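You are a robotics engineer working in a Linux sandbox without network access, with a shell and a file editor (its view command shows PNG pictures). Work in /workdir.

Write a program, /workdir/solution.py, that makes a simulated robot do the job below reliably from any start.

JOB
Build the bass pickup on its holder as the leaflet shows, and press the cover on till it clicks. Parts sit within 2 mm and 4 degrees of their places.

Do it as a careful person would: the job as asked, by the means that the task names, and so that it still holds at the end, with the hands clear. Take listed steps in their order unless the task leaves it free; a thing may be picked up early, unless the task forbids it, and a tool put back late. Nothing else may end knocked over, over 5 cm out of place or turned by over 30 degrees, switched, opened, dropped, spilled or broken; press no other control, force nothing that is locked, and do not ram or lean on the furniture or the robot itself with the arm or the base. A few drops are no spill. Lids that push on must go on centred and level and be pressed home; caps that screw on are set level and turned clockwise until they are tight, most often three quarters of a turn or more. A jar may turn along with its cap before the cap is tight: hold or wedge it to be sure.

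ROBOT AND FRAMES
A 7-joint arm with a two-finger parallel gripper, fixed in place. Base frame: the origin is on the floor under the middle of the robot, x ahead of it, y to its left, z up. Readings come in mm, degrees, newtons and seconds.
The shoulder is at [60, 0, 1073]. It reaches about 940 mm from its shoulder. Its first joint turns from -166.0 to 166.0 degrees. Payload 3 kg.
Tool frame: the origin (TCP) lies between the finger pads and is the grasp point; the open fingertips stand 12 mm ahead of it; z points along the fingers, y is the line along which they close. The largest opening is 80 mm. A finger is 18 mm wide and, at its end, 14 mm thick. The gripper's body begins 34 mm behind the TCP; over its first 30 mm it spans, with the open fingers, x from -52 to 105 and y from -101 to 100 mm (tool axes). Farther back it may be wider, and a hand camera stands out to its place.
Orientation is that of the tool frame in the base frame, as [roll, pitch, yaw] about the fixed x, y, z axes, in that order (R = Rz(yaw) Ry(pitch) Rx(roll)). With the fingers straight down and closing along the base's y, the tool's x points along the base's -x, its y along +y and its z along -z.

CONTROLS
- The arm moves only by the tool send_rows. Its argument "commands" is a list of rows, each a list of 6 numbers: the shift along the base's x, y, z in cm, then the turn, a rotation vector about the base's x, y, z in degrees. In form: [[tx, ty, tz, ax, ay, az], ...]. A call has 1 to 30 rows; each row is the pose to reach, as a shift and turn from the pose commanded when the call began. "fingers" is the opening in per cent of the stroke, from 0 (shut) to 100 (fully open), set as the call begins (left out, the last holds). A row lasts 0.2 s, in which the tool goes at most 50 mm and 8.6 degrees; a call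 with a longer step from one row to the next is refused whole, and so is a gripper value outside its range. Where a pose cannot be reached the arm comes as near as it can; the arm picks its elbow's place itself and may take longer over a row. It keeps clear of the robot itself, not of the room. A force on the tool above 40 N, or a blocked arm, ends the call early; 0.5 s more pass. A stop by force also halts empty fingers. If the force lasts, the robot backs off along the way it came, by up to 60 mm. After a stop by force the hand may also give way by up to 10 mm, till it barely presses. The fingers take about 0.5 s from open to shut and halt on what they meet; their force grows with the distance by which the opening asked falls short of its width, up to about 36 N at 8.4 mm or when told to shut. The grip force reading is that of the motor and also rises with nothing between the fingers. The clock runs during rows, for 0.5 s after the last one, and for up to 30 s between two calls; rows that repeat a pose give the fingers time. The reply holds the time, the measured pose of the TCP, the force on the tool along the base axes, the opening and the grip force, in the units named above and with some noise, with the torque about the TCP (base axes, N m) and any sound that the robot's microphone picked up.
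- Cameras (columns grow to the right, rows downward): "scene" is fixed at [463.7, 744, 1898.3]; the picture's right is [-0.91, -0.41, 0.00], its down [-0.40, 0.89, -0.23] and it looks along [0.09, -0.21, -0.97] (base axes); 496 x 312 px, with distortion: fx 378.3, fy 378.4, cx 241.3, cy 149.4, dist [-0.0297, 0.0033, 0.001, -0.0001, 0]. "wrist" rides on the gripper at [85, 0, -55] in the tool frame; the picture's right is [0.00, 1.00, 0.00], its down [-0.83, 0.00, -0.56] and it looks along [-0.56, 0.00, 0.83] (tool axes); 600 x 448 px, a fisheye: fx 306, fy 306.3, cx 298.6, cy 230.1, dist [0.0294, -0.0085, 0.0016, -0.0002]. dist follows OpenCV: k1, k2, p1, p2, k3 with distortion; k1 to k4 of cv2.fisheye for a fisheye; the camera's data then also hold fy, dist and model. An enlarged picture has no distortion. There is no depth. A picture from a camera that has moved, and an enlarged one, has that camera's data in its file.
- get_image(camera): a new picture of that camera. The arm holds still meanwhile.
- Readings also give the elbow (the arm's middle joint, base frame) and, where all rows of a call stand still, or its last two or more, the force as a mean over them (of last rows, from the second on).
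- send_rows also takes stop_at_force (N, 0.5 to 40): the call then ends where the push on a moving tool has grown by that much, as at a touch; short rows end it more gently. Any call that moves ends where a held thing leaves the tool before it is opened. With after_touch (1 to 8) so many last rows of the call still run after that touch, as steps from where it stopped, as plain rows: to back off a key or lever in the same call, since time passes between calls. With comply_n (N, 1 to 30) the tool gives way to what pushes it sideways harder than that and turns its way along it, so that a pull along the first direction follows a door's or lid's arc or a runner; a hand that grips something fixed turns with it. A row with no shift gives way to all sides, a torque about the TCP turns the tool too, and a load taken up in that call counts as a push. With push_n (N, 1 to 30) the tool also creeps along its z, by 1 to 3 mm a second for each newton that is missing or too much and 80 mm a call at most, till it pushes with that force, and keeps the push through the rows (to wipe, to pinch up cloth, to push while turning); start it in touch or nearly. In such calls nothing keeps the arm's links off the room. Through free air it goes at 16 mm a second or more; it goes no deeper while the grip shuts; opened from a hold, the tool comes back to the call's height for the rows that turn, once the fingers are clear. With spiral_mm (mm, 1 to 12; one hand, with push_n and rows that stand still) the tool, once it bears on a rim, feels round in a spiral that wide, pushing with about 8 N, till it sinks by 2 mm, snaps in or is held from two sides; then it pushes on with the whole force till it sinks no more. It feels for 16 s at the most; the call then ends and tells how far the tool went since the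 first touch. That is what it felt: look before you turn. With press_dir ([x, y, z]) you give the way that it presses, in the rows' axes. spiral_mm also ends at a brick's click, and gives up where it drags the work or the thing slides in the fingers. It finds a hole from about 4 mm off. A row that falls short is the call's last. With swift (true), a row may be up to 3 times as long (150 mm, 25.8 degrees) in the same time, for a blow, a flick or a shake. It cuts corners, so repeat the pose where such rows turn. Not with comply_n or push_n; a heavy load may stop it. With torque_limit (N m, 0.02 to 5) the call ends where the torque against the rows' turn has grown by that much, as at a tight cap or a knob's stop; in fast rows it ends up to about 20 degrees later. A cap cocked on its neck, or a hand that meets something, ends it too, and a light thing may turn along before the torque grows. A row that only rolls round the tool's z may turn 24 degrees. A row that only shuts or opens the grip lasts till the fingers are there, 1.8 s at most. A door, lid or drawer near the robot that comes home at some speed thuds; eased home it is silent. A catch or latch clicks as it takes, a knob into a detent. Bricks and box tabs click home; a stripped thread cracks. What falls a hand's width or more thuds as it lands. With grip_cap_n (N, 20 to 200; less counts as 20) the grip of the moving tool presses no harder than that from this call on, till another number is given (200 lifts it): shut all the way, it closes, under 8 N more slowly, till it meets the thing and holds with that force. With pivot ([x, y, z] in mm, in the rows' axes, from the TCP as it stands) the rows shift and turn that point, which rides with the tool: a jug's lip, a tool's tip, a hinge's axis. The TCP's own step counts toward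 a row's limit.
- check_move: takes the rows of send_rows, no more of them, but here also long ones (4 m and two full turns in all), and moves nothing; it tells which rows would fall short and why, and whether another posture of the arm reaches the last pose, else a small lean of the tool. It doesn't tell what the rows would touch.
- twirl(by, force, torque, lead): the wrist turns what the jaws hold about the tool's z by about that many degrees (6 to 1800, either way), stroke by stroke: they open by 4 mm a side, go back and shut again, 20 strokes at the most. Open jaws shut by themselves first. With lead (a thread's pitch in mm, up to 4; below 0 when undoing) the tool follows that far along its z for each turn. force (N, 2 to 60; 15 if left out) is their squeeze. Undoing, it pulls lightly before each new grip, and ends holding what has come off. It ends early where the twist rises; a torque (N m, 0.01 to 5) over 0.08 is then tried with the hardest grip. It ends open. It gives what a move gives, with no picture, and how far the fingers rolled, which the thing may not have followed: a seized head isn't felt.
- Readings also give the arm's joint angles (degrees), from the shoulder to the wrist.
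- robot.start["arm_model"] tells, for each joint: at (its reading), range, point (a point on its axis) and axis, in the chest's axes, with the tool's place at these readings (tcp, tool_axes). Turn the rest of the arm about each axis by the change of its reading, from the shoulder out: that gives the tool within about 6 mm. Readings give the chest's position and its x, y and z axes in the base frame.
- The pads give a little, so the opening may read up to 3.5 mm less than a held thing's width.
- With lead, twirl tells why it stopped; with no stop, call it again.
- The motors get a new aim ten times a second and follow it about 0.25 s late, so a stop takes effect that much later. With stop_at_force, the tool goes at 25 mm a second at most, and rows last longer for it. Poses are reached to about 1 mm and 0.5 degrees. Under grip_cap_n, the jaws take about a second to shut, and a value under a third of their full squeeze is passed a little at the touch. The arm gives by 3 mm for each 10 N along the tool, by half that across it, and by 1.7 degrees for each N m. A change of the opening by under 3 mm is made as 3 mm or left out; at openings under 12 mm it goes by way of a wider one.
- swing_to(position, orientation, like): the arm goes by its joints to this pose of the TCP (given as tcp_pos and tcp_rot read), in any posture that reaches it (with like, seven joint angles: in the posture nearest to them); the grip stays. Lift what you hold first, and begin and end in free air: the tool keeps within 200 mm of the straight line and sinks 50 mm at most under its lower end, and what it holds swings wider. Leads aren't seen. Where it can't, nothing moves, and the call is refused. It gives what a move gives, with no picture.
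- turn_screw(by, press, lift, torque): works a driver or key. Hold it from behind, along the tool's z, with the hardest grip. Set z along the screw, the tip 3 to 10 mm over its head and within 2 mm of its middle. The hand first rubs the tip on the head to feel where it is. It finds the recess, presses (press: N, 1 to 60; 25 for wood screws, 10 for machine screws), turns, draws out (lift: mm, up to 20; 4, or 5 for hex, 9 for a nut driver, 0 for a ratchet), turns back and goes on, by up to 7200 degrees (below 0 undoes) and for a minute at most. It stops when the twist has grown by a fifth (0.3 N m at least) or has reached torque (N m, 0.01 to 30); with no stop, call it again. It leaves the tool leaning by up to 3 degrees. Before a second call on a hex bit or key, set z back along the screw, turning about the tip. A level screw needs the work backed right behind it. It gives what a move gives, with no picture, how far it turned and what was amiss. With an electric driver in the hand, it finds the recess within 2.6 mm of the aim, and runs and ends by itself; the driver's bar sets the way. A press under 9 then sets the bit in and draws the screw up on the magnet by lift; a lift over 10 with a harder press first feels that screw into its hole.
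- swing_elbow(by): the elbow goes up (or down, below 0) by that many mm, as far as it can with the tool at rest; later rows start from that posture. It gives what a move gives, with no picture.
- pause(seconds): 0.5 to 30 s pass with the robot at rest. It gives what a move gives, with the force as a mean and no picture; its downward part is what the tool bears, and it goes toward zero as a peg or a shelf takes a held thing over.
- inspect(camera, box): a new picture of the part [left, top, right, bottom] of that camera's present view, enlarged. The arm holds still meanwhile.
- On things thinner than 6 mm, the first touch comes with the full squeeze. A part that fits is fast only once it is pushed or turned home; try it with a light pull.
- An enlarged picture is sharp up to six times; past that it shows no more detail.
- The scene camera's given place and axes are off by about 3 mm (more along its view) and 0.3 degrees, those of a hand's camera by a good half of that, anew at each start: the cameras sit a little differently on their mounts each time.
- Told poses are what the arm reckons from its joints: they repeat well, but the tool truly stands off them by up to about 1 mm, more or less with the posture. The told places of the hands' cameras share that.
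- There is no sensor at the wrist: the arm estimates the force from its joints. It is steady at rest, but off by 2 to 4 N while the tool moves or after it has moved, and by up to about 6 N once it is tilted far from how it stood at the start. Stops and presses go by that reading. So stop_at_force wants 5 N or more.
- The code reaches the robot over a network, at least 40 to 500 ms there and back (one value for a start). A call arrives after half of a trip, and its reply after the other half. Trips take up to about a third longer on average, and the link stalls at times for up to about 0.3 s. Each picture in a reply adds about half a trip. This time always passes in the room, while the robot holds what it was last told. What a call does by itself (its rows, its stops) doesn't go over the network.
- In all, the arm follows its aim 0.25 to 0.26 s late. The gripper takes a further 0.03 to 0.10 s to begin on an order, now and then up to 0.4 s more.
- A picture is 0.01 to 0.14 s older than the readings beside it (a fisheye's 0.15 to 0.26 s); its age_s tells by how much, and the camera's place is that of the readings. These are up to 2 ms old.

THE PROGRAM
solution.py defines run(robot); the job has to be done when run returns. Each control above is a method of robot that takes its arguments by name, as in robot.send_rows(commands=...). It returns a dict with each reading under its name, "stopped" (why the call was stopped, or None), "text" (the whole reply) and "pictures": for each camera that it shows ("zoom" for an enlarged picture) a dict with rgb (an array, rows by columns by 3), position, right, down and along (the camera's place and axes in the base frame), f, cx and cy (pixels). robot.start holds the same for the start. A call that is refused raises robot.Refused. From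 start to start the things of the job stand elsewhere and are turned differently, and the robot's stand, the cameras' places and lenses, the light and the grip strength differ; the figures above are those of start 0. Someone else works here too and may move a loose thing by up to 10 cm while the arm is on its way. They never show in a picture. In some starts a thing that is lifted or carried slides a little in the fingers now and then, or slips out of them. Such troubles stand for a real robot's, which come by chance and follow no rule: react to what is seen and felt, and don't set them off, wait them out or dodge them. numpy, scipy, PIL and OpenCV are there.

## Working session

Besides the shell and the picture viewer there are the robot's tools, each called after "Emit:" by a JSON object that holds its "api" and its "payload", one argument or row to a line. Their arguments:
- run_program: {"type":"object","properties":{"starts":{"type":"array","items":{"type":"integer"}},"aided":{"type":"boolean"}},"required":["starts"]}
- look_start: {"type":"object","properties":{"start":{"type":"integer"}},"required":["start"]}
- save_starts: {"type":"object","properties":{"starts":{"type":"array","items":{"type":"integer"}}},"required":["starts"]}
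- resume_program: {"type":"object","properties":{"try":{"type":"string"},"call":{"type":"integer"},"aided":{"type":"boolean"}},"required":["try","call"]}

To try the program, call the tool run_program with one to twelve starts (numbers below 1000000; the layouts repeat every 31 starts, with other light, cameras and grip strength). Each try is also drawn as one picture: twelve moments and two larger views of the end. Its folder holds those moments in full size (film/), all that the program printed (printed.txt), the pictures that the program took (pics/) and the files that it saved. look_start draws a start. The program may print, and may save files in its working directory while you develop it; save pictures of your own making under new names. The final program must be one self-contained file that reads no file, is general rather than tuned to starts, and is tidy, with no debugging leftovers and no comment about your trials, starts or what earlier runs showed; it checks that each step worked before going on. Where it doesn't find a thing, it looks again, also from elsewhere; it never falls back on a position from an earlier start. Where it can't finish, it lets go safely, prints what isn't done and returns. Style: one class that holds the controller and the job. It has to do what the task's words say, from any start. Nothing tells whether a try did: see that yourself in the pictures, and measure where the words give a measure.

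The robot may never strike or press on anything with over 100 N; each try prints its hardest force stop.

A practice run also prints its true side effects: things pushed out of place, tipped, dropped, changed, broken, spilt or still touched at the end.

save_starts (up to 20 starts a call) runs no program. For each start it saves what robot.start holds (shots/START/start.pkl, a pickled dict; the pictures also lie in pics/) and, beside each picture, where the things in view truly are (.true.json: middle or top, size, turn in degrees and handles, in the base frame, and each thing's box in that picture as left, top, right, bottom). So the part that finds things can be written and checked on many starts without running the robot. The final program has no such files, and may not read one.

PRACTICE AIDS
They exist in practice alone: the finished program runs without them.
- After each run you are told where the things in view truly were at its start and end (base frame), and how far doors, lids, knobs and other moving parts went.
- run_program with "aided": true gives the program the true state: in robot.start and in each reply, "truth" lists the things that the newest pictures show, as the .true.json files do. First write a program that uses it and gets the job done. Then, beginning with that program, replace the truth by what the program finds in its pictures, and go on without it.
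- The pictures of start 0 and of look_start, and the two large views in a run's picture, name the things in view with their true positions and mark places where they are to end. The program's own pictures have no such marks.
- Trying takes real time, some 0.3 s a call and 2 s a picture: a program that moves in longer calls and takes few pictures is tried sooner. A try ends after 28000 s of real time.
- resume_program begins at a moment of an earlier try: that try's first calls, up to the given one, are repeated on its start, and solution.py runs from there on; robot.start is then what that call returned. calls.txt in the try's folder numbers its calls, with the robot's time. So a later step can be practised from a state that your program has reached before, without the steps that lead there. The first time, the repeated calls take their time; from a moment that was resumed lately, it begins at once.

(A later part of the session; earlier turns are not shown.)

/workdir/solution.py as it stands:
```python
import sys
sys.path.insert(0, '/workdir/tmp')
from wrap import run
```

```bash
cd /workdir; sed -n 346,660p src/f_job.py
```

```text
            place.room = room_for(hand(raised(place.tool, 2), pick.way.width + 6, 6), others)
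            if place.room > 0.5:
                place.cost += 2 / min(place.room, 2) + 0.002 * abs(place.posture - pick.posture).sum()
                yield place

    def best_seat(self, part, pick):
        kind = KINDS[part.shape.name]
        targets = [(raised(T, kind.drop), 0) for T in self.seats(part) if pick.way.firm]
        return min(self.placings(part, pick, targets, kind.entry + 20 - kind.drop),
                   key=lambda place: place.cost, default=None)

    def best_spot(self, part, pick):
        """A free spot on the bench to set the part down on, from where it can be taken well."""
        T = set_down_pose(part.shape, pick)[1]
        area, others, targets = self.work_area() @ pose(UP * -BENCH), self.things(but=part), []
        for x, y, turn in product(range(-100, 181, 28), range(-100, 101, 25), range(0, 360, 40)):
            body = thing(part.shape, area @ pose((x, y, 0), UP * turn) @ T)
            if self.is_bare(body) and (room := gap(body, others, 30)) > 8:
                targets.append((body.T, 0.005 * self.range_of(body.T) - 0.1 * room))
        places = (place for place in self.placings(part, pick, targets, HOVER - 15) if place.room > 2)
        for place in islice(places, 40):
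            place.rests = grounded(part.shape, squared(place.T), middle(part.shape, place.T))
            if self.grasp_cost(part, place.rests) < 4:
                return place
        return None

    def range_of(self, T):
        return norm(T[:2, 3] - self.arm.points[0, :2])

    def grasp_cost(self, part, T):
        """How hard it would be to grasp the part at T: firmly if it is upright, else so as to right it."""
        upright = lean_of(T) < 45
        picks = self.picks(thing(part.shape, T), self.things(but=part), firm=upright)
        return next((pick.cost for pick in picks if upright or set_down_pose(part.shape, pick)[0] < 100), 12)

    def plan_seating(self, part):
        """A grasp with which the part can be taken and seated, or None."""
        plans = []
        for pick in islice(self.picks(part, self.things(but=part), firm=True), 60):
            if place := self.best_seat(part, pick):
                plans.append((pick.cost + place.cost, len(plans), pick))
            if len(plans) == 4:
                break
        return min(plans)[2] if plans else None

    def plan_moving(self, part):
        """A grasp with which the part can be set down upright on a free spot, or None."""
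        picks = sorted(islice(self.picks(part, self.things(but=part), firm=False), 100),
                       key=lambda pick: pick.cost + 0.1 * set_down_pose(part.shape, pick)[0])
        return next((pick for pick in picks[:3] + picks[3::12] if self.best_spot(part, pick)), None)

    def plan(self, part):
        return part.shape is ORDER[len(self.built)] and self.plan_seating(part) or self.plan_moving(part)

    def hooks(self, part, side):
        """Ways to draw the part with one finger of the open hand, the best first.

        The finger goes just behind the part, or presses on it far enough back not to tip it.
        The side is a frame on the bench below the part's middle, with its x pointing to the back.
        """
        depth, length, top = apply(inv(side) @ part.T, part.shape.edges[:, :3]).max(0)
        offsets, options = np.array([0, -0.4, 0.4, -0.8, 0.8]) * length if length > depth else [0], []
        for turn, pitch, finger in product(spins(12), (0, 20, 35, 47, 60), SIDES):
            stance = turn @ tip_pose(pitch, finger)
            points = apply(stance, fingers_shape(80).edges[:, :3])
            tip = points[(points[:, 2] < 8) & (norm(points, axis=1) < 40)]
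            for offset in offsets:
                behind = depth + 1.5 - tip[:, 0].min(), offset - tip[:, 1].mean(), max(top - 6, 1.5)
                on_top = max(1.1 * top - depth, -0.7 * depth), offset, top
                cost = 0.02 * pitch + 0.05 * abs(offset)
                options += [Record(tool=side @ pose(behind) @ stance, press=0, cost=cost + 0.1 * depth),
                            Record(tool=side @ pose(on_top) @ stance, press=5, cost=cost + 0.2 * top)]
        return (hook for hook in self.reachable(options, 20)
                if room_for(hand(raised(hook.tool, hook.press), 80), self.things()) > 0.5)

    def plan_drag(self, part):
        """A hook and a pull that bring the part within the hand's reach, or nearer to it."""
        others, drags = self.things(but=part), []
        least = min(6, gap(thing(part.shape, raised(part.T, 2)), others) - 1)
        for turn in spins(90):
            side = pose((*middle(part.shape, part.T)[:2], BENCH), UP * heading(part.T[:3, 0])) @ turn
            nearer = self.range_of(side @ pose(AHEAD * -50)) < self.range_of(side) + 15
            hooks = list(islice(self.hooks(part, side), 40)) if nearer else []
            for pull in PULLS @ side[:3, :3].T if hooks else ():
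                path = [thing(part.shape, pose(pull * share + UP * 2) @ part.T) for share in np.linspace(0.1, 1, 10)]
                if min(gap(body, others) for body in path) < least or not self.is_bare(path[-1]):
                    continue
                if hook := self.hook_for(pull, hooks, others):
                    cost = self.grasp_cost(part, pose(pull) @ part.T) + 0.3 * hook.cost
                    drags.append((cost + 0.02 * self.range_of(path[-1].T), len(drags), hook, pull))
        return min(drags)[2:] if drags else None

    def hook_for(self, pull, hooks, others):
        """The first of the hooks from which arm and hand can make the pull, or None."""
        paths = np.array([[pose(pull * share) @ hook.tool for share in np.linspace(0.2, 1, 5)] for hook in hooks])
        starts = np.repeat([hook.posture for hook in hooks], 5, 0)
        postures, reached = follow(self.arm, starts, np.concatenate(paths))
        clear = (reached & (self.arm_room(postures) > 4)).reshape(-1, 5).all(1)
        return next((hook for hook, path, usable in zip(hooks, paths, clear)
                     if usable and all(room_for(hand(T, 80), others) > 1 for T in path)), None)

    def blocker_of(self, part):
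        """The loose part that lies on this one or keeps the fingers from it, or None."""
        neighbours = [other for other in self.loose if other is not part]
        if pick := next(self.picks(part, self.fixtures + self.built, firm=False), None):
            bodies = hand(pick.tool, pick.opening, 10)
            return min((other for other in neighbours if gap(other, bodies) < 3),
                       key=lambda other: gap(other, bodies), default=None)
        return None

    # -------------------------------------------------------- handling

    def examine(self, part):
        """Looks at the part from close by. Returns the view and a grasp, or None for the grasp."""
        pick = self.plan(part)
        self.set_fingers(80)
        for _ in range(3):
            if pick:
                self.travel_beside(pick.posture, raised(pick.tool, HOVER - 15))
            else:
                self.overlook(middle(part.shape, part.T) + UP * 200, range(0, 360, 20))
            view = self.look_at(part, margin=35)
            self.locate(part, [view], rough=True)
            pick = self.plan(part)
            if not pick or abs(pick.posture - self.joints).max() < 25:
                return view, pick
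        self.travel_beside(pick.posture, raised(pick.tool, HOVER - 15))
        return self.look_at(part), pick

    def take(self, part, pick, view):
        """Grips the part and lifts it."""
        part.T, part.pick = pick.T, pick
        self.move(raised(pick.tool, HOVER - 15), opening=pick.opening)
        self.move(raised(pick.tool, 24), rest=1)
        self.feel(raised(pick.tool, 2), pace=3)
        self.locate(part, [view, self.look_at(part)])
        if self.feel(part.T @ pick.grasp) > 2.5:
            raise InterruptedError(f"something keeps the fingers from the {part.shape.name}")
        self.send(np.zeros((1, 6)), opening=0)
        if not max(0.5, pick.way.width - 4) < self.opening < pick.way.width + 1.5:
            self.set_fingers(pick.opening)
            raise InterruptedError(f"the fingers missed the {part.shape.name}")
        offset = step_between(inv(pick.grasp), inv(self.tool) @ part.T)
        part.in_hand = nudged(inv(pick.grasp), offset * (1, 0, 1, 0, 1, 0))
        self.held, self.loose = part, [other for other in self.loose if other is not part]
        self.move(raised(self.aim, 8), pace=4)
        self.move(raised(self.aim, HOVER - 8))

    def let_go(self):
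        """Opens the fingers a little, lifts them clear and opens them wide."""
        part, self.held = self.held, None
        part.T = self.tool @ part.in_hand
        self.set_fingers(part.pick.way.width + 6)
        self.move(raised(self.aim, 24), pace=8)
        self.move(raised(self.aim, 16), opening=80, rest=1)

    def put_down(self):
        """Sets the held part down on a free spot of the bench."""
        part = self.held
        if (place := self.best_spot(part, part.pick)) is None:
            raise RuntimeError(f"there is no free spot for the {part.shape.name}")
        self.travel(place.posture, raised(place.tool, HOVER - 15))
        held = fit_held(part, self.tool, self.look_at(self.bodies_at(self.tool)[-1]))
        part.in_hand = inv(self.tool) @ held.T if held.score > SEEN else part.in_hand
        goal = place.T @ inv(part.in_hand)
        self.move(raised(goal, 10))
        self.feel(raised(goal, -1), force=6)
        self.let_go()
        part.T = place.rests
        self.loose.append(part)

    def drag(self, part, hook, pull):
        """Draws the part over the bench with one finger."""
        self.travel(hook.posture, raised(hook.tool, 20))
        self.feel(raised(hook.tool, -hook.press), force=18)
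        if not self.reply["stopped"]:
            self.feel(pose(pull) @ self.aim, force=18, pace=5)
        self.move(raised(self.aim, 25), pace=6)
        self.viewpoints = cycle(VIEWPOINTS)
        self.survey()

    def seat(self, place):
        """Carries the held part to its seat and sets it in. Returns whether it sits there."""
        part, kind, base = self.held, KINDS[self.held.shape.name], self.base_of(self.held)
        seat = inv(base.T) @ raised(place.T, -kind.drop)
        self.travel_beside(place.posture, raised(place.tool, kind.entry + 20 - kind.drop))
        side_view = self.sight(base, seat)
        self.move(raised(base.T @ seat, kind.entry + 16) @ inv(part.in_hand))
        for shift in ((0, 0), (0, 0), (0.9, 0), (-0.9, 0), (0, 0.8), (0, -0.8)):
            self.move(raised(base.T @ seat, kind.entry + 4) @ inv(part.in_hand), pace=8)
            self.sight(base, seat, [side_view])
            self.line_up(raised(base.T @ seat @ pose((*shift, 0)), kind.entry + 1.5))
            spare = 4 * (part.shape is COVER)
            if self.feel(raised(self.aim, kind.drop - kind.entry - 2.5), force=8, pace=1.5) < 2.6 + spare:
                self.let_go()
                return self.sits(part, base.T @ seat, spare)
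            self.move(raised(self.aim, kind.entry / 2), pace=4)
        self.move(raised(self.aim, 30), pace=8)
        self.put_down()
        return False

    def sits(self, part, seat, spare=0):
        """Looks whether the part lies in its seat, or at most spare above it, and books it so."""
        part.T, part.eye = seat, apply(self.tool, self.camera[:3, 3])
        result = fit_resting(part, [self.look_at(part, margin=25)], self.built)
        if result.score < SEEN:
            raise InterruptedError(f"the {part.shape.name} is not in its seat")
        ends = np.outer(SIDES, AHEAD * part.shape.size[0]) + UP * part.shape.size[2] / 2
        miss = apply(result.T, ends) - apply(seat, ends)
        good = norm(miss[:, :2], axis=1).max() < 2 and miss[:, 2].max() < 1.8 + spare and tilt(result.T) < 5
        part.T = seat if good and part.shape is POLE else result.T
        (self.built if good else self.loose).append(part)
        return good

    def press_cover(self):
        """Presses on the cover's long edges, beside the pole pieces, harder each time till it clicks."""
        back = raised(self.built[-1].T, COVER.size[2])
        touches = self.reachable([Record(tool=back @ turn @ tip_pose(pitch, 0), cost=0.02 * pitch)
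                                  for turn, pitch in product(spins(180), (0, 10, 20, 30))], 20)
        if not touches:
            raise RuntimeError("the fingers cannot reach the cover")
        touch = touches[0]
        self.set_fingers(13)
        self.travel(touch.posture, raised(touch.tool, 20))
        for force in (32, 35, 38):
            self.move(raised(touch.tool, 4))
            self.feel(raised(touch.tool, -20), force, pace=1)
            self.clicked = bool(re.search("heard:.*(snap|click)", self.reply["text"]))
            if self.clicked:
                return
        self.move(raised(touch.tool, 25), pace=8)
        self.loose.append(self.built.pop())
        print("Trying again: the cover did not click.")

    def advance(self):
        """Seats the next part, or first makes that possible: by moving it, or what is in its way."""
        form = ORDER[len(self.built)]
        if not self.held:
            parts = [part for part in self.loose if part.shape is form]
            if not parts:
                raise InterruptedError(f"the {form.name} was not found")
            part = max(parts, key=lambda part: part.score)
            view, pick = self.examine(part)
            if not pick and (blocker := self.blocker_of(part)):
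                part = blocker
                view, pick = self.examine(part)
            if not pick:
                if part.shape is POLE or (move := self.plan_drag(part)) is None:
                    raise InterruptedError(f"the {part.shape.name} cannot be reached")
                return self.drag(part, *move)
            self.take(part, pick, view)
        place = self.held.shape is form and self.best_seat(self.held, self.held.pick)
        return self.seat(place) if place else self.put_down()

    def lift(self):
        self.move(raised(self.aim, max(0, BENCH + 95 - self.aim[2, 3])), pace=10)

    def recover(self):
        """Lifts the hand clear and, if it is empty, looks over the bench anew."""
        self.lift()
        if not self.fixtures:
            self.find_fixtures()
        if not self.held:
            self.survey()
        self.mishap = None

    def withdraw(self):
        """Sets down whatever is still held, and takes the open hand clear."""
        with suppress(InterruptedError, RuntimeError):
            if self.held:
                self.put_down()
        with suppress(InterruptedError):
            if self.held:
                self.feel(raised(self.aim, BENCH - lowest(self.bodies_at(self.aim)[-1])), pace=5)
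                self.let_go()
        with suppress(InterruptedError):
            self.lift()
            self.set_fingers(80)

    def build(self):
        """Works on till the cover clicks, or till many steps in a row have brought nothing."""
        best = idle = 0
        while not self.clicked:
            try:
                if self.mishap or self.bare is None:
                    self.recover()
                if len(self.built) < len(ORDER):
                    self.advance()
                else:
                    self.press_cover()
            except InterruptedError as mishap:
                print(f"Trying again: {mishap}.")
                self.mishap = mishap
            idle += 1
            if len(self.built) > best:
                best, idle, self.viewpoints = len(self.built), 0, cycle(VIEWPOINTS)
            if idle == PATIENCE:
                raise RuntimeError(self.mishap or "the next part does not go into its seat")

    def run(self):
        try:
            self.build()
            print("The pickup is built, and its cover has clicked home.")
        except RuntimeError as trouble:
            left = [f"seat the {form.name}" for form in ORDER[len(self.built):]] + ["press the cover home"]
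            print(f"Giving up: {trouble}. Not done: {', '.join(left)}.")
        self.withdraw()


def run(robot):
    PickupBuilder(robot).run()
```

```bash
cd /workdir; cat tmp/wrap.py tmp/show.py tmp/data.py tmp/t_plan.py; nproc; ls runs
```

```text
# dev wrapper: loads src/*.py, logs calls and views to log.txt / log.pkl
import sys,glob,pickle,time,os,traceback
def load_program():
    G={'__name__':'prog'}
    src=''.join(open(f).read() for f in sorted(glob.glob('/workdir/src/*.py')))
    open('program.py','w').write(src)
    exec(compile(src,'program.py','exec'),G); return G
def run(robot,hook=None):
    G=load_program(); np=G['np']; G['cv2'].setNumThreads(1); B=G['PickupBuilder']; np.set_printoptions(precision=1,suppress=True,linewidth=200)
    log=[]; views=[]; t0=time.time(); me=[]; out=open('log.txt','w'); depth=[0]; calls=[0]
    def P(T): return f"[{T[0,3]:.1f} {T[1,3]:.1f} {T[2,3]:.1f} h{G['heading'](T[:3,0]):.1f} t{G['tilt'](T):.1f}]"
    def say(*a): print(f"{me[0].reply['time_s']:.0f}" if me else '',*a,flush=True,file=out)
    def loud(*a): say('!!',*a); print(f"{me[0].reply['time_s']:.0f}" if me else '',*[str(x)[:110] for x in a])
    G['print']=loud
    def wrap(name,after=None,before=None):
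        if not hasattr(B,name): return
        f=getattr(B,name)
        def g(self,*a,**k):
            me[:]=[self]
            if before: before(self,*a,**k)
            r=f(self,*a,**k)
            if after: after(self,r,*a,**k)
            return r
        setattr(B,name,g)
    last=[None]; ins=robot.inspect
    def inspect(**k):
        r=ins(**k); last[0]=r.get('truth'); return r
    robot.inspect=inspect
    NAMES={'baseplate':'pickup baseplate','magnet':'bar magnet','coil':'wound coil','pole piece':'pole piece','cover':'pickup cover'}
    def err(form,T,k,R):
        c=[np.array(t['centre']) for t in views[k]['truth'] or [] if t['name']==NAMES.get(form.name) and 'centre' in t]
        if not c: return ''
        m=G['middle'](form,T); return 'E '+str(R@min((m-x for x in c),key=G['norm']))
    def zoomed(s,v,box):
        v.k=len(views); views.append(dict(truth=last[0],rgb=v.rgb,T=v.T,f=v.f,centre=v.centre,tool=s.tool,opening=s.opening,time=s.reply['time_s']))
    wrap('zoom',zoomed)
    def fitter(name,get):
        f=G[name]
        def g(*a,**k):
            c=time.process_time(); depth[0]+=1; r=f(*a,**k); depth[0]-=1
            if depth[0]: return r
            form,start,vs,covers,extra=get(*a,**k); ks=[v.k for v in vs]
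            log.append(dict(name=form.name,kind=name,views=ks,T=r.T,score=r.score,start=start,covers=[(c_.shape.name,c_.T) for c_ in list(covers)+vs[-1].covers[3:]],**extra))
            d=G['step_between'](start,r.T); R=me[0].tool[:3,:3]; x=G['unit'](np.cross(R[:,1],[0,0,-1])); R=np.array([x,np.cross([0,0,1],x),[0,0,1]])
            say(f' fit#{len(log)-1} {name[4:8]} {form.name[:4]} v{ks} {r.score:.2f} {P(r.T)} d',np.r_[R@d[:3],R@d[3:]],err(form,r.T,ks[-1],R)); return r
        G[name]=g
    fitter('best_fit',lambda form,starts,vs,spread,covers=(),*a,**k:(form,starts[0],vs,covers,{}))
    fitter('fit_resting',lambda part,vs,covers=(),rough=False:(part.shape,part.T,vs,covers,dict(rough=rough,eye=part.eye)))
    fitter('fit_held',lambda part,tool,v:(part.shape,tool@part.in_hand,[v],(),dict(in_hand=part.in_hand,tool=tool)))
    wrap('survey',lambda s,r,*a,**k: (say('survey v%d'%(len(views)-4),' '.join(f"{p.shape.name[:4]}{P(p.T)}{p.score:.2f}" for p in s.loose)),state(s,'survey')))
    wrap('find_fixtures',lambda s,r: say('fixtures',[P(p.T) for p in s.fixtures],s.camera[:3,3]))
    def noted(s,reply,aim=None,touching=False):
        if aim is None: return
        calls[0]+=1
        extra=[l for l in reply['text'].splitlines() if any(w in l.lower() for w in ('heard',))]
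        if reply['stopped'] or extra: say('  stop' if reply['stopped'] else '  snd',np.array(reply['tcp_pos']),'F',np.array(reply['force']),'w',reply['grip_width'],(reply['stopped'] or '')[11:].split(';')[0][:70],*extra)
    wrap('note',None,noted)
    wrap('swing',lambda s,r,q,T=None: say('  swing',P(s.aim),q.round().astype(int),'off',(s.joints-q).round()[[0,2]],'room',s.arm_room([q,s.joints]).round()))
    wrap('feel',lambda s,r,goal,*a,**k: say('  feel left %.1f'%r,'F',np.array(s.reply['force'])))
    def lined(s,r,goal): say('  lined',G['step_between'](goal,s.tool@s.held.in_hand).round(2).tolist(),'calls',calls[0]-lined.n)
    wrap('line_up',lined,lambda s,g: setattr(lined,'n',calls[0]))
    def pitch(T): return round(np.degrees(np.arctan2(T[2,0],-T[2,2])))
    states=[]
    def state(s,what):
        rec=lambda L:[(p.shape.name,p.T,getattr(p,'eye',None)) for p in L]
        states.append(dict(what=what,time=s.reply['time_s'],joints=s.joints,fixtures=rec(s.fixtures),built=rec(s.built),loose=rec(s.loose)))
    wrap('plan',lambda s,r,part,*a,**k: (state(s,'plan'),say(f'plan st{len(states)-1}',part.shape.name,r and (P(r.tool),'w',r.way.width,'p',pitch(r.tool),round(float(r.cost),1),r.opening))))
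    wrap('take',lambda s,r,part,pick,v: say('TOOK',part.shape.name,'w',s.opening))
    wrap('sits',lambda s,r,part,*a: say('SITS',part.shape.name,r) if r else loud('not seated',part.shape.name))
    wrap('put_down',None,lambda s: loud('put_down',s.held.shape.name))
    wrap('drag',None,lambda s,part,touch,pull: loud('drag',part.shape.name,pull,'p',pitch(touch.tool)))
    def sent(s,r,steps,*a,**k):
        room=s.arm_room(s.joints)[0]
        if room<30 or G['norm'](G['step_between'](s.aim,s.tool)[:3])>3: say('   sent',np.array(steps[-1],float)[:3],'err',G['step_between'](s.aim,s.tool)[:3],'q',s.joints.round().astype(int),'room %.0f'%room,'F',np.array(s.reply['force']))
    wrap('send',sent)
    wrap('advance',None,lambda s: say('-- advance',len(s.built)))
    if hook: hook(G,B,wrap,say,P)
    try: G['run'](robot)
    except Exception: traceback.print_exc(file=out); print(traceback.format_exc()[-300:])
    finally:
        pickle.dump(dict(log=log,views=views,states=states,start={k:v for k,v in robot.start.items()}),open('log.pkl','wb'))
        loud(f'built {len(me[0].built)} real {time.time()-t0:.0f}s cpu {time.process_time():.0f}s views {len(views)}')
# show.py run ncols scale fit... (vN = plain view)
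from data import *
FORM={f.name:f for f in (PLATE,MAGNET,COIL,POLE,COVER,HOLDER,BOARD,LEAFLET)}
def loadrun(r):
    d=pickle.load(open(glob.glob(f'/workdir/runs/{r}/log.pkl')[0],'rb'))
    def view(k):
        v=d['views'][k]; V=make_view(v['rgb'],v['T'],v['f'],v['centre'],hand(v['tool'],v['opening'])[:2]); V.tool=v['tool']; V.opening=v['opening']; return V
    return d,view
def label(im,t): cv2.putText(im,t,(5,20),0,.6,(0,0,255),2); return im
if __name__=='__main__':
    d,view=loadrun(sys.argv[1]); sc=float(sys.argv[3]); ims=[]
    for a in sys.argv[4:]:
        if a[0]=='v': ims.append(label(draw(view(int(a[1:])),[],sc),a)); continue
        im=None
        for n,col in zip(a.split('+'),[(255,0,255),(0,255,0),(255,255,0)]):
            f=d['log'][int(n)]; v=view(f['views'][-1])
            im=draw(v,[(FORM[f['name']],f['T'])],sc,im,col,[thing(FORM[n_],T) for n_,T in f['covers']])
        ims.append(label(im,a))
    montage(ims,int(sys.argv[2]))
def restore(d,k):
    st=d['states'][k]
    class R: Refused=RuntimeError; start=d['start']
    B=PickupBuilder(R); mk=lambda L:[thing(FORM[n],T,eye=e,score=1) for n,T,e in L]
    B.fixtures,B.built,B.loose,B.joints=mk(st['fixtures']),mk(st['built']),mk(st['loose']),st['joints']; B.tool=B.aim=tool_poses(B.arm,B.joints)[0]; return B
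def nearest(B,q,bodies):
    c=np.einsum("nkij,kj->nki",link_frames(B.arm,q)[:,B.arm.links,:3],B.arm.centres)[0]
    D=np.array([distance(c,b)-B.arm.radii for b in bodies]); i,k=np.unravel_index(D.argmin(),D.shape)
    return f'{bodies[i].shape.name} ball{k} link{B.arm.links[k]} {D.min():.0f} at {c[k].round()}'
import sys,pickle,glob,json,time,os
sys.path.insert(0,'/workdir/tmp')
for f in sorted(glob.glob('/workdir/src/[a-f]_*.py')): exec(compile(open(f).read(),f,'exec'))
from truths import truths
NAMES={'pickup baseplate':'baseplate','bar magnet':'magnet','wound coil':'coil','pole piece':'pole piece','pickup cover':'cover','leaflet':'leaflet','pickup parts board':'parts board'}
def toview(z):
    T=np.eye(4); T[:3,:3]=Rotation.from_matrix(np.array([z['right'],z['down'],z['along']]).T).as_matrix(); T[:3,3]=z['position']
    return make_view(z['rgb'],T,z['f'],(z['cx'],z['cy']))
_T=truths()
def load(s):
    L=pickle.load(open(glob.glob(f'/workdir/runs/01[123]_start{s}/log.pkl')[0],'rb')); T=list(_T[s])
    for l in L:
        for t in l[2]['truth'] or []:
            if 'size' in t and not any(u['name']==t['name'] and norm(np.subtract(u['centre'],t['centre']))<5 for u in T): T.append(t)
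    return L,[dict(t,name=NAMES[t['name']]) for t in T if t['name'] in NAMES]
def draw(v,items,sc=1,im=None,col=(255,0,255),covers=()):
    if im is None: im=cv2.resize(np.clip(v.rgb,0,255).astype('u1')[:,:,::-1],None,fx=sc,fy=sc,interpolation=cv2.INTER_CUBIC if sc>1 else cv2.INTER_AREA)
    for m,T in items:
        P,D=outline(m,T,v,covers); uv=(project(v,P)+.5)*sc-.5
        for u in uv: cv2.circle(im,(int(u[0]*16),int(u[1]*16)),11,col,-1,cv2.LINE_AA,4)
    return im
def montage(ims,nc,out='/workdir/tmp/a.png'):
    H=max(i.shape[0] for i in ims);W=max(i.shape[1] for i in ims)
    ims=[cv2.copyMakeBorder(i,0,H-i.shape[0],0,W-i.shape[1],0) for i in ims]
    while len(ims)%nc: ims.append(ims[0]*0)
    cv2.imwrite(out,np.vstack([np.hstack(ims[i:i+nc]) for i in range(0,len(ims),nc)]))
from data import *
from t_off import Fake,F,Pool
from t_parts import bird
FORM={f.name:f for f in (PLATE,MAGNET,COIL,POLE,COVER)}
def world(s):
    B=PickupBuilder(Fake(s)); B.tall=[thing(LEAFLET,F[s]["leaflet"])]; B.fixtures=[thing(HOLDER,F[s]['holder']),thing(BOARD,F[s]['parts board'])]+B.tall
    B.loose=[thing(FORM[n],T,eye=e,score=1) for n,T,e in pickle.load(open(f'loose{s}.pkl','rb'))]
    b=bird(s)[0]; B.bare=Record(view=b,mask=bare_bench(b,B.loose))
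    area=B.work_area(); along=heading(area[:3,0])
    goals=np.array([pose((*area[:2,3],1350),UP*(along+k))@DOWN@pose(turn=LEFT*20)@pose(-B.camera[:3,3]) for k in (90,-90,75,105,-75,-105)]); q,c=B.reach(goals,0); B.joints=q[c.argmin()]
    return B
def route(B,q):
    try: n=len(B.route(q))
    except InterruptedError: n='X'
    B.joints=q; return n
def pitch(pick): return round(np.degrees(np.arctan2(pick.tool[2,0],-pick.tool[2,2])))
def one(s):
    B=world(s); o=f'{s}'; t=time.process_time()
    for form in ORDER:
        part=[p for p in B.loose if p.shape is form][0]; kind=KINDS[form.name]; T=B.seats(part)[0]
        for k in range(4):
            p=part; pick=B.plan(p)
            if not pick and (bl:=B.blocker_of(p)): p=bl; pick=B.plan(p); o+=f' |{form.name[:3]} blocked by {p.shape.name[:3]}'
            if not pick:
                mv=p.shape is not POLE and B.plan_drag(p)
                if not mv: o+=f' |{form.name[:3]} NONE'; break
                B.opening=80; o+=f' |{form.name[:3]} {'top' if mv[0].press else 'hook'}{norm(mv[1]):.0f} p{pitch(mv[0])} r{B.arm_room(mv[0].posture)[0]:.0f} c{mv[0].cost:.1f} n{route(B,mv[0].posture)}'; p.T=pose(mv[1])@p.T; continue
            B.opening=80; n1=route(B,pick.posture); p.pick=pick; B.loose=[x for x in B.loose if x is not p]
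            pl=p is part and B.best_seat(p,pick); sp=pl or B.best_spot(p,pick)
            B.held=p; p.in_hand=inv(pick.grasp); B.opening=pick.way.width
            if not sp: o+=' NOSPOT'; B.held=None; break
            n2=route(B,sp.posture); B.held=None
            if not pl or n1 not in(1,2) or n2 not in(1,2) or pick.cost>3.5: o+=f" |{form.name[:3]} {'' if pl else 'move w%g lean%.0f '%(pick.way.width,lean_of(sp.T))}p{pitch(pick)} c{pick.cost:.1f} n{n1}{n2}"
            if pl: T=raised(pl.T,-kind.drop); break
            p.T=sp.rests; B.loose.append(p)
        B.loose=[x for x in B.loose if x is not part]
        part.T=T; B.built.append(part)
    return o+f' {time.process_time()-t:.0f}s'
if __name__=='__main__':
    for o in Pool(2).imap(one,list(map(int,sys.argv[1:])) or [k for k in range(31) if k!=13]): print(o,flush=True)
2
002_start1
004_start4
005_start10
006_start29
007_start10
008_start10
009_start13
009_start41
009_start44
009_start48
009_start49
009_start53
009_start54
009_start55
010_start0
010_start10
011_start0
011_start1
011_start10
011_start11
011_start2
011_start3
011_start4
011_start5
011_start6
011_start7
011_start8
011_start9
012_start12
012_start13
012_start14
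012_start15
012_start16
012_start17
012_start18
012_start19
012_start20
012_start21
013_start22
013_start23
013_start24
013_start25
013_start26
013_start27
013_start28
013_start29
013_start30
014_start10
015_start21
015_start3
016_start3
017_start11
017_start17
017_start21
017_start3
018_start11
018_start7
019_start65
019_start68
019_start70
019_start73
019_start81
019_start89
020_start100
020_start104
020_start105
020_start106
020_start113
020_start120
020_start121
020_start93
020_start99
```

```bash
cd /workdir; cp solution.py tmp/solution_wrap.py; cat src/*.py > solution.py; python -c "import solution"; cp -r src tmp/src_ctx5; cat solution.py | wc
```

```text
   1444    9308   73579
```

View /workdir/start0/pics/000_scene.png

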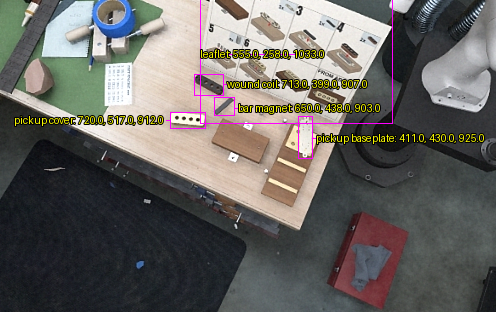

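Emit:
{"api": "run_program", "payload": {
  "starts": [125,126]
}}

```text
start 125: the program ran to its end; ended at 422 s after 244 calls; force stops 0; side effects: none; picture: runs/021_start125/film.png
truly, at the start (base frame, mm): pickup baseplate middle [640.0, 168.0, 925.0], turned -4.0 degrees; bar magnet middle [718.0, 121.0, 903.0], turned 47.0 degrees; wound coil middle [762.0, 94.0, 907.0], turned -104.0 degrees; pole piece middle [593.0, -8.0, 909.0], turned -99.0 degrees; pole piece middle [602.0, 47.0, 909.0], turned 61.0 degrees; pole piece middle [619.0, 25.0, 909.0], turned 66.0 degrees; pole piece middle [679.0, -14.0, 909.0], turned -52.0 degrees; pickup cover middle [779.0, -94.0, 912.0], turned 146.0 degrees; leaflet middle [542.0, -162.0, 1033.0], turned 138.0 degrees; pickup parts board middle [578.0, 142.0, 908.0], turned 130.0 degrees
truly, at the end (base frame, mm): pickup baseplate middle [691.0, 33.0, 930.0], turned -45.0 degrees; wound coil middle [691.0, 33.0, 937.0], turned -45.0 degrees; pole piece middle [698.0, 26.0, 940.0], turned -56.0 degrees; pole piece middle [671.0, 53.0, 940.0], turned 48.0 degrees; pole piece middle [711.0, 12.0, 940.0], turned 143.0 degrees; pole piece middle [684.0, 40.0, 940.0], turned -143.0 degrees; pickup cover middle [691.0, 33.0, 936.0], turned 135.0 degrees; pickup parts board middle [578.0, 142.0, 908.0], turned 130.0 degrees; leaflet middle [542.0, -162.0, 1033.0], turned 138.0 degrees; blue bar clamp handle middle [790.0, 142.0, 747.0], turned to -0.0 degrees (shut 0.0, open 360.0); blue bar clamp pad middle [858.0, 74.0, 747.0], slid to -0.0 (shut 0.0, open 25.0); blue bar clamp jaw middle [831.0, 102.0, 734.0], slid to 0.0 (shut 0.0, open 420.0); fret spacing card middle [954.0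, -246.0, 902.0], turned 73.0 degrees; blue bar clamp middle [919.0, 14.0, 734.0], turned 135.0 degrees; grey bar clamp handle middle [783.0, 163.0, 608.0], turned to 0.0 degrees (shut 0.0, open 360.0); grey bar clamp pad middle [851.0, 96.0, 608.0], slid to 0.0 (shut 0.0, open 25.0)
truly, parts that move: blue bar clamp handle turns from 0 (shut) to 360 (open) degrees: -0 at the start, -0 to -0 on the way, -0 at the end; blue bar clamp jaw slides from 0 (shut) to 420 (open) mm: 0 at the start, 0 to 0 on the way, 0 at the end; blue bar clamp pad slides from 0 (shut) to 25 (open) mm: -0 at the start, -0 to -0 on the way, -0 at the end; grey bar clamp handle turns from 0 (shut) to 360 (open) degrees: 0 at the start, 0 to 0 on the way, 0 at the end; grey bar clamp jaw slides from 0 (shut) to 420 (open) mm: 0 at the start, 0 to 0 on the way, 0 at the end; grey bar clamp pad slides from 0 (shut) to 25 (open) mm: 0 at the start, 0 to 0 on the way, 0 at the end; outer handscrew handle turns from 0 (shut) to 360 (open) degrees: -0 at the start, -0 to -0 on the way, -0 at the end; handscrew jaw turns from -12 (shut) to 38 (open) degrees: -0 at the start, -0 to -0 on the way, -0 at the end
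The pickup is built, and its cover has clicked home.

start 126: the program ran to its end; ended at 402 s after 258 calls; force stops 0; side effects: none; picture: runs/021_start126/film.png
truly, at the start (base frame, mm): pickup baseplate middle [460.0, 558.0, 920.0], turned 162.0 degrees; bar magnet middle [499.0, 375.0, 903.0], turned -131.0 degrees; wound coil middle [515.0, 569.0, 907.0], turned -73.0 degrees; pole piece middle [665.0, 516.0, 909.0], turned 55.0 degrees; pole piece middle [580.0, 534.0, 909.0], turned 158.0 degrees; pole piece middle [378.0, 442.0, 918.0], turned 156.0 degrees; pole piece middle [377.0, 335.0, 909.0], turned -69.0 degrees; pickup cover middle [665.0, 423.0, 912.0], turned -90.0 degrees; leaflet middle [501.0, 209.0, 1033.0], turned -178.0 degrees; pickup parts board middle [377.0, 471.0, 908.0], turned 171.0 degrees
truly, at the end (base frame, mm): pickup baseplate middle [516.0, 462.0, 930.0], turned 180.0 degrees; wound coil middle [516.0, 462.0, 937.0], turned 0.0 degrees; pole piece middle [545.0, 462.0, 940.0], turned 135.0 degrees; pole piece middle [526.0, 462.0, 940.0], turned -138.0 degrees; pole piece middle [487.0, 463.0, 940.0], turned 140.0 degrees; pole piece middle [507.0, 463.0, 940.0], turned -130.0 degrees; pickup cover middle [516.0, 462.0, 936.0], turned 0.0 degrees; pickup parts board middle [377.0, 471.0, 908.0], turned 171.0 degrees; leaflet middle [501.0, 209.0, 1033.0], turned -178.0 degrees; blue bar clamp handle middle [509.0, 609.0, 747.0], turned to -0.0 degrees (shut 0.0, open 360.0); blue bar clamp pad middle [604.0, 609.0, 747.0], slid to -0.0 (shut 0.0, open 25.0); blue bar clamp jaw middle [565.0, 609.0, 734.0], slid to 0.0 (shut 0.0, open 420.0); fret spacing card middle [899.0, 451.0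, 902.0], turned 118.0 degrees; blue bar clamp middle [690.0, 609.0, 734.0], turned 180.0 degrees; grey bar clamp handle middle [489.0, 619.0, 608.0], turned to 0.0 degrees (shut 0.0, open 360.0); grey bar clamp pad middle [584.0, 619.0, 608.0], slid to 0.0 (shut 0.0, open 25.0)
truly, parts that move: blue bar clamp handle turns from 0 (shut) to 360 (open) degrees: -0 at the start, -0 to -0 on the way, -0 at the end; blue bar clamp jaw slides from 0 (shut) to 420 (open) mm: 0 at the start, 0 to 0 on the way, 0 at the end; blue bar clamp pad slides from 0 (shut) to 25 (open) mm: -0 at the start, -0 to -0 on the way, -0 at the end; grey bar clamp handle turns from 0 (shut) to 360 (open) degrees: 0 at the start, 0 to 0 on the way, 0 at the end; grey bar clamp pad slides from 0 (shut) to 25 (open) mm: 0 at the start, 0 to 0 on the way, 0 at the end; grey bar clamp jaw slides from 0 (shut) to 420 (open) mm: 0 at the start, 0 to 0 on the way, 0 at the end; outer handscrew handle turns from 0 (shut) to 360 (open) degrees: -0 at the start, -0 to -0 on the way, -0 at the end; handscrew jaw turns from -12 (shut) to 38 (open) degrees: -0 at the start, -0 to -0 on the way, -0 at the end
The pickup is built, and its cover has clicked home.
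```

```bash
cd /workdir/tmp; cp solution_wrap.py ../solution.py; grep -n -E '!!|survey|TOOK|SITS' ../runs/020_start99/log.txt | cut -c1-260 | head -50; cat m1.py
```

```text
4:22 survey v3 cove[598.8 688.4 900.0 h137.2 t0.1]0.57 pole[360.6 554.7 900.0 h0.0 t0.0]0.61 pole[374.3 705.4 900.0 h-0.0 t0.0]0.57 pole[260.3 520.6 900.0 h0.0 t0.0]0.54 pole[410.3 677.0 904.7 h-84.5 t90.0]0.33 coil[617.2 541.3 900.0 h142.0 t0.0]0.51 magn[505.
13:42 TOOK baseplate w 16.0
22:69 SITS baseplate True
31:84 TOOK magnet w 11.4
40:109 !! not seated magnet
46:116 !! drag magnet [-20.3 -77.4   0. ] p 0
51:155 survey v18 cove[599.1 688.2 900.0 h137.2 t0.1]0.57 pole[360.7 554.8 900.0 h-0.0 t0.0]0.61 pole[374.6 705.4 900.0 h-0.0 t0.0]0.59 pole[260.4 520.8 900.0 h0.0 t0.0]0.55 pole[410.4 677.1 904.7 h-84.9 t90.0]0.32 coil[617.4 541.0 900.0 h141.9 t0.1]0.50 magn[
64:203 TOOK pole piece w 8.0
65:203 !! put_down pole piece
77:238 TOOK magnet w 63.1
78:238 !! put_down magnet
90:266 TOOK magnet w 11.4
99:282 SITS magnet True
105:286 !! drag coil [-112.7  -41.1    0. ] p 20
113:328 survey v35 cove[599.3 688.0 900.0 h137.2 t0.1]0.56 pole[374.9 705.2 900.0 h-0.0 t0.0]0.59 pole[371.9 512.0 900.0 h0.0 t0.0]0.59 pole[260.8 520.5 900.0 h0.0 t0.0]0.54 pole[410.6 675.8 904.7 h94.1 t90.0]0.30 coil[587.1 510.7 900.0 h4.2 t0.0]0.56
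119:335 !! drag coil [-117.4   24.6    0. ] p 0
126:374 survey v40 cove[599.3 688.3 900.0 h137.3 t0.1]0.56 pole[374.8 705.4 900.0 h-0.0 t0.0]0.59 pole[371.7 512.2 900.0 h0.0 t0.0]0.59 pole[260.7 520.7 900.0 h0.0 t0.0]0.51 pole[410.7 677.1 904.7 h-84.8 t90.0]0.31 coil[470.0 535.9 900.0 h4.4 t0.1]0.58
135:394 TOOK coil w 24.3
144:422 SITS coil True
153:443 TOOK pole piece w 8.0
162:460 SITS pole piece True
171:481 TOOK pole piece w 8.0
180:498 SITS pole piece True
189:519 TOOK pole piece w 8.0
198:536 SITS pole piece True
203:544 !! Trying again: the pole piece is not where it was.
205:555 survey v65 cove[599.7 688.3 900.0 h137.2 t0.1]0.57 pole[423.6 648.8 904.7 h95.0 t90.0]0.18
218:582 !! Trying again: the pole piece cannot be reached.
220:596 survey v72 cove[598.6 687.8 900.1 h137.2 t0.1]0.55 pole[406.6 554.8 904.7 h-95.2 t90.0]0.20
229:626 !! Trying again: the pole piece is not where it was.
231:636 survey v78 cove[600.1 688.9 900.0 h137.2 t0.1]0.57 pole[413.4 676.7 904.7 h84.7 t90.0]0.19
236:647 !! Trying again: the pole piece is not where it was.
238:659 survey v83 cove[599.2 688.4 900.1 h137.3 t0.1]0.57 pole[404.1 559.6 904.7 h-176.5 t90.0]0.16
251:687 !! Trying again: the pole piece cannot be reached.
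253:697 survey v90 cove[600.3 687.0 900.0 h137.2 t0.1]0.56 pole[408.8 656.0 904.7 h-179.7 t90.0]0.18
259:704 !! Trying again: the pole piece cannot be reached.
261:719 survey v95 cove[599.2 688.2 900.0 h137.3 t0.1]0.57 pole[421.5 648.7 904.7 h84.1 t90.0]0.18
273:748 !! Trying again: the fingers missed the pole piece.
275:760 survey v102 cove[599.2 688.1 900.0 h137.2 t0.1]0.56 pole[406.6 555.1 904.7 h-95.6 t90.0]0.19
285:783 !! Trying again: the pole piece cannot be reached.
287:798 survey v108 cove[599.6 688.7 900.0 h137.2 t0.1]0.58 pole[427.1 652.5 900.0 h-0.0 t0.0]0.18
292:813 !! Trying again: the pole piece is not where it was.
294:824 survey v113 cove[598.6 688.4 900.1 h137.2 t0.1]0.58 pole[403.5 559.6 904.7 h-179.2 t90.0]0.16
311:854 !! Trying again: the fingers missed the pole piece.
313:866 survey v120 cove[600.2 687.3 900.0 h137.2 t0.1]0.56 pole[703.2 756.0 904.7 h179.8 t90.0]0.17
318:872 !! Trying again: the pole piece is not where it was.
320:881 survey v125 cove[599.3 688.1 900.0 h137.2 t0.1]0.56 pole[408.0 648.7 904.7 h84.5 t90.0]0.17
335:924 !! Trying again: the pole piece is not where it was.
337:935 survey v134 cove[598.0 687.7 900.1 h137.3 t0.1]0.55 pole[405.7 554.7 904.7 h-95.7 t90.0]0.19
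347:960 !! Trying again: the pole piece cannot be reached.
from t_parts import *
ims=[]
for s in map(int,sys.argv[1:]):
    b,V,T=bird(s); im=cv2.resize(np.clip(b.rgb,0,255).astype('u1')[:,:,::-1],None,fx=.6,fy=.6,interpolation=cv2.INTER_AREA)[30:-30]
    im=np.ascontiguousarray(im); cv2.putText(im,str(s),(5,25),0,.9,(0,0,255),2); ims.append(im)
montage(ims,2)
```

```bash
cd /workdir/tmp; grep -n -E '!!|survey|TOOK|SITS' ../runs/020_start113/log.txt | cut -c1-260 | head -32
```

```text
4:24 survey v3 cove[697.9 568.4 900.0 h18.9 t0.0]0.59 pole[461.3 461.2 900.0 h-0.0 t0.0]0.64 pole[423.5 410.3 900.0 h-0.0 t0.0]0.61 pole[691.0 499.1 900.0 h0.0 t0.0]0.52 pole[412.0 446.6 904.7 h-0.3 t90.0]0.24 coil[629.7 421.9 900.0 h74.2 t0.0]0.45 magn[333.5 
16:62 TOOK baseplate w 16.0
25:96 SITS baseplate True
34:118 TOOK magnet w 11.2
43:140 SITS magnet True
52:162 TOOK coil w 24.3
61:192 SITS coil True
70:220 TOOK pole piece w 8.3
79:242 SITS pole piece True
88:268 TOOK pole piece w 8.0
97:288 SITS pole piece True
108:312 TOOK pole piece w 7.8
117:337 SITS pole piece True
126:360 !! Trying again: the pole piece is not where it was.
128:373 survey v40 cove[698.3 568.2 900.0 h18.8 t0.0]0.58 pole[520.8 457.3 907.7 h-95.2 t90.0]0.18
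134:390 !! Trying again: the pole piece cannot be reached.
136:409 survey v45 cove[699.2 569.0 900.0 h18.9 t0.0]0.59 pole[533.5 662.5 900.0 h-0.0 t0.0]0.26
141:419 !! Trying again: the pole piece is not where it was.
143:436 survey v50 cove[697.9 568.6 900.0 h18.8 t0.1]0.58 pole[675.2 667.5 900.0 h-0.0 t0.0]0.29
150:451 !! Trying again: the pole piece cannot be reached.
153:468 survey v55 cove[698.5 568.7 900.0 h18.9 t0.1]0.59 pole[504.5 469.1 907.7 h180.0 t90.0]0.17
159:476 !! Trying again: the pole piece cannot be reached.
161:492 survey v60 cove[698.5 568.3 900.0 h18.8 t0.0]0.58 pole[515.8 555.9 906.0 h-0.0 t0.0]0.17
173:528 !! Trying again: the pole piece is not where it was.
175:545 survey v67 cove[698.3 568.7 900.0 h18.8 t0.0]0.59 pole[523.1 457.5 907.7 h-84.4 t90.0]0.17
181:558 !! Trying again: the pole piece cannot be reached.
183:578 survey v72 cove[697.8 568.7 900.1 h18.9 t0.1]0.57 pole[288.8 681.0 900.0 h-0.0 t0.0]0.21
188:586 !! Trying again: the pole piece is not where it was.
190:603 survey v77 cove[697.8 568.8 900.0 h18.9 t0.1]0.58 pole[675.2 667.4 900.0 h-0.0 t0.0]0.30
197:618 !! Trying again: the pole piece cannot be reached.
200:634 survey v82 cove[698.5 568.4 900.0 h18.8 t0.1]0.58 pole[506.2 462.9 907.7 h-0.6 t90.0]0.16
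206:643 !! Trying again: the pole piece cannot be reached.
```

```bash
cd /workdir/tmp; sed -n '31,51p;199,205p' ../runs/020_start99/log.txt | cut -c1-200; echo; sed -n '118,127p' ../runs/020_start113/log.txt | cut -c1-200
```

```text
84 TOOK magnet w 11.4
86   swing [415.7 583.5 962.8 h-0.3 t160.0] [  62   26    0  102  -25   45 -101] off [-2.  2.] room [50. 50.]
87  fit#9 held magn v[14] 0.77 [416.3 584.0 948.6 h-0.8 t0.2] d [ 0.2  0.1  0.6 -0.1 -0.1 -0.4] E [ 0.3 -1.  -0.4]
87  fit#10 _fit base v[14] 0.68 [416.2 611.5 921.0 h-0.1 t0.1] d [ 0.3 -0.  -0.3 -0.   0.   0.2] E [ 1.2 -0.5 -0.9]
90  fit#11 held magn v[15] 0.77 [415.7 611.3 931.7 h-0.3 t0.2] d [-0.   0.1 -0.  -0.   0.   0.1] E [ 0.7 -0.7 -1.3]
90  fit#12 _fit base v[14, 15] 0.55 [416.3 611.3 921.6 h-0.1 t0.1] d [ 0.1 -0.2  0.5 -0.1 -0.   0. ] E [ 1.3 -0.7 -0.3]
103   lined [-0.26, -0.1, 0.03, 0.13, 0.16, 0.16] calls 7
104   feel left 0.9 F [ 0.8 -0.8  1.8]
109  fit#13 rest magn v[16] 0.51 [417.1 609.5 925.2 h0.1 t19.2] d [ 0.8 -1.8  1.6 19.2  0.5  0. ] E [ 1.2 -0.5 -1. ]
109 !! not seated magnet
109 -- advance 1
109 plan st5 magnet ('[414.6 604.3 940.0 h-166.4 t139.2]', 'w', 12.5, 'p', 37, 6.9, 17.5)
114   swing [414.7 630.8 989.2 h-166.4 t139.2] [51 44  0 69 40 82 34] off [-1.  2.] room [37. 40.]
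116  fit#14 rest magn v[17] 0.75 [414.8 609.6 916.1 h1.3 t10.4] d [ 2.3 -0.2 -9.1 19.  -9.3  3. ] E [ 0.6 -0.6 -9.9]
116 plan st6 magnet None
116 !! drag magnet [-20.3 -77.4   0. ] p 0
136   swing [449.3 597.4 962.5 h-136.7 t177.0] [58 36  0 83 -3 62 16] off [-1.  1.] room [50. 50.]
139   feel left 0.6 F [1.7 0.1 1.8]
143   feel left -0.1 F [-0.5  0.6  1.4]
150   swing [429.1 551.7 1268.6 h74.7 t160.0] [   6   13   55   85   -6   68 -195] off [ 1. -1.] room [50. 50.]
155 survey v18 cove[599.1 688.2 900.0 h137.2 t0.1]0.57 pole[360.7 554.8 900.0 h-0.0 t0.0]0.61 pole[374.6 705.4 900.0 h-0.0 t0.0]0.59 pole[260.4 520.8 900.0 h0.0 t0.0]0.55 pole[410.4 677.1 904.7 h-84.9
536 -- advance 6
536 plan st30 pole piece ('[410.4 680.2 915.4 h-84.3 t153.0]', 'w', 9.5, 'p', -27, 5.4, 14.5)
542   swing [382.5 677.4 955.4 h-84.3 t153.0] [ 63  33   0  95  28  31 -54] off [-2.  3.] room [50. 50.]
544  fit#59 rest pole v[64] 0.28 [406.2 640.1 924.0 h-0.0 t0.0] d [ 36.3  -8.1  19.3  73.4  66.6 -73.5] E [-27.    2.9  -6.5]
544 !! Trying again: the pole piece is not where it was.
550   swing [429.1 551.7 1268.6 h74.7 t160.0] [   6   13   55   85   -6   68 -195] off [ 2. -2.] room [50. 50.]
555 survey v65 cove[599.7 688.3 900.0 h137.2 t0.1]0.57 pole[423.6 648.8 904.7 h95.0 t90.0]0.18

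337 -- advance 6
337 plan st14 pole piece ('[421.4 446.6 915.0 h-0.0 t160.0]', 'w', 9.5, 'p', 20, 0.9, 19.5)
343   swing [421.4 418.6 955.0 h-0.0 t160.0] [  51    6    0  133  -30   32 -104] off [-6.  6.] room [48. 47.]
344  fit#43 rest pole v[38] 0.64 [414.4 442.8 904.5 h-171.2 t90.0] d [ 2.3 -3.8 -0.2 -0.   0.  -1.3] E [-0.1 -0.4 -0.5]
344 plan st15 pole piece ('[417.1 442.8 915.4 h178.6 t148.0]', 'w', 9.5, 'p', -32, 4.6, 14.5)
355   swing [418.9 442.1 967.3 h-91.1 t155.8] [ 71   7 -17 130 -33  34  -9] off [-6.  6.] room [50. 50.]
358   swing [417.8 470.7 955.4 h178.6 t148.0] [ 95  15 -40 128 -38  29  91] off [-3.  4.] room [50. 50.]
360  fit#44 rest pole v[39] 0.26 [414.2 442.7 904.6 h-160.9 t90.0] d [0.2 0.2 0.1 0.  0.  0. ] E [ 0.3  0.6 -0.4]
360 !! Trying again: the pole piece is not where it was.
366   swing [558.6 452.3 1271.4 h104.9 t160.0] [ 74  27 -55  66  42  94 102] off [-2.  4.] room [50. 50.]
```

```bash
cd /workdir/tmp; python show.py 020_start99 3 0.7 13 14 59 && cp a.png b.png; python show.py 020_start113 3 0.7 43 44 v41; python -c "
import cv2,numpy as np
a=cv2.imread('b.png');b=cv2.imread('a.png');cv2.imwrite('a.png',np.vstack([a,b]))"
```

```text
(no output)
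```

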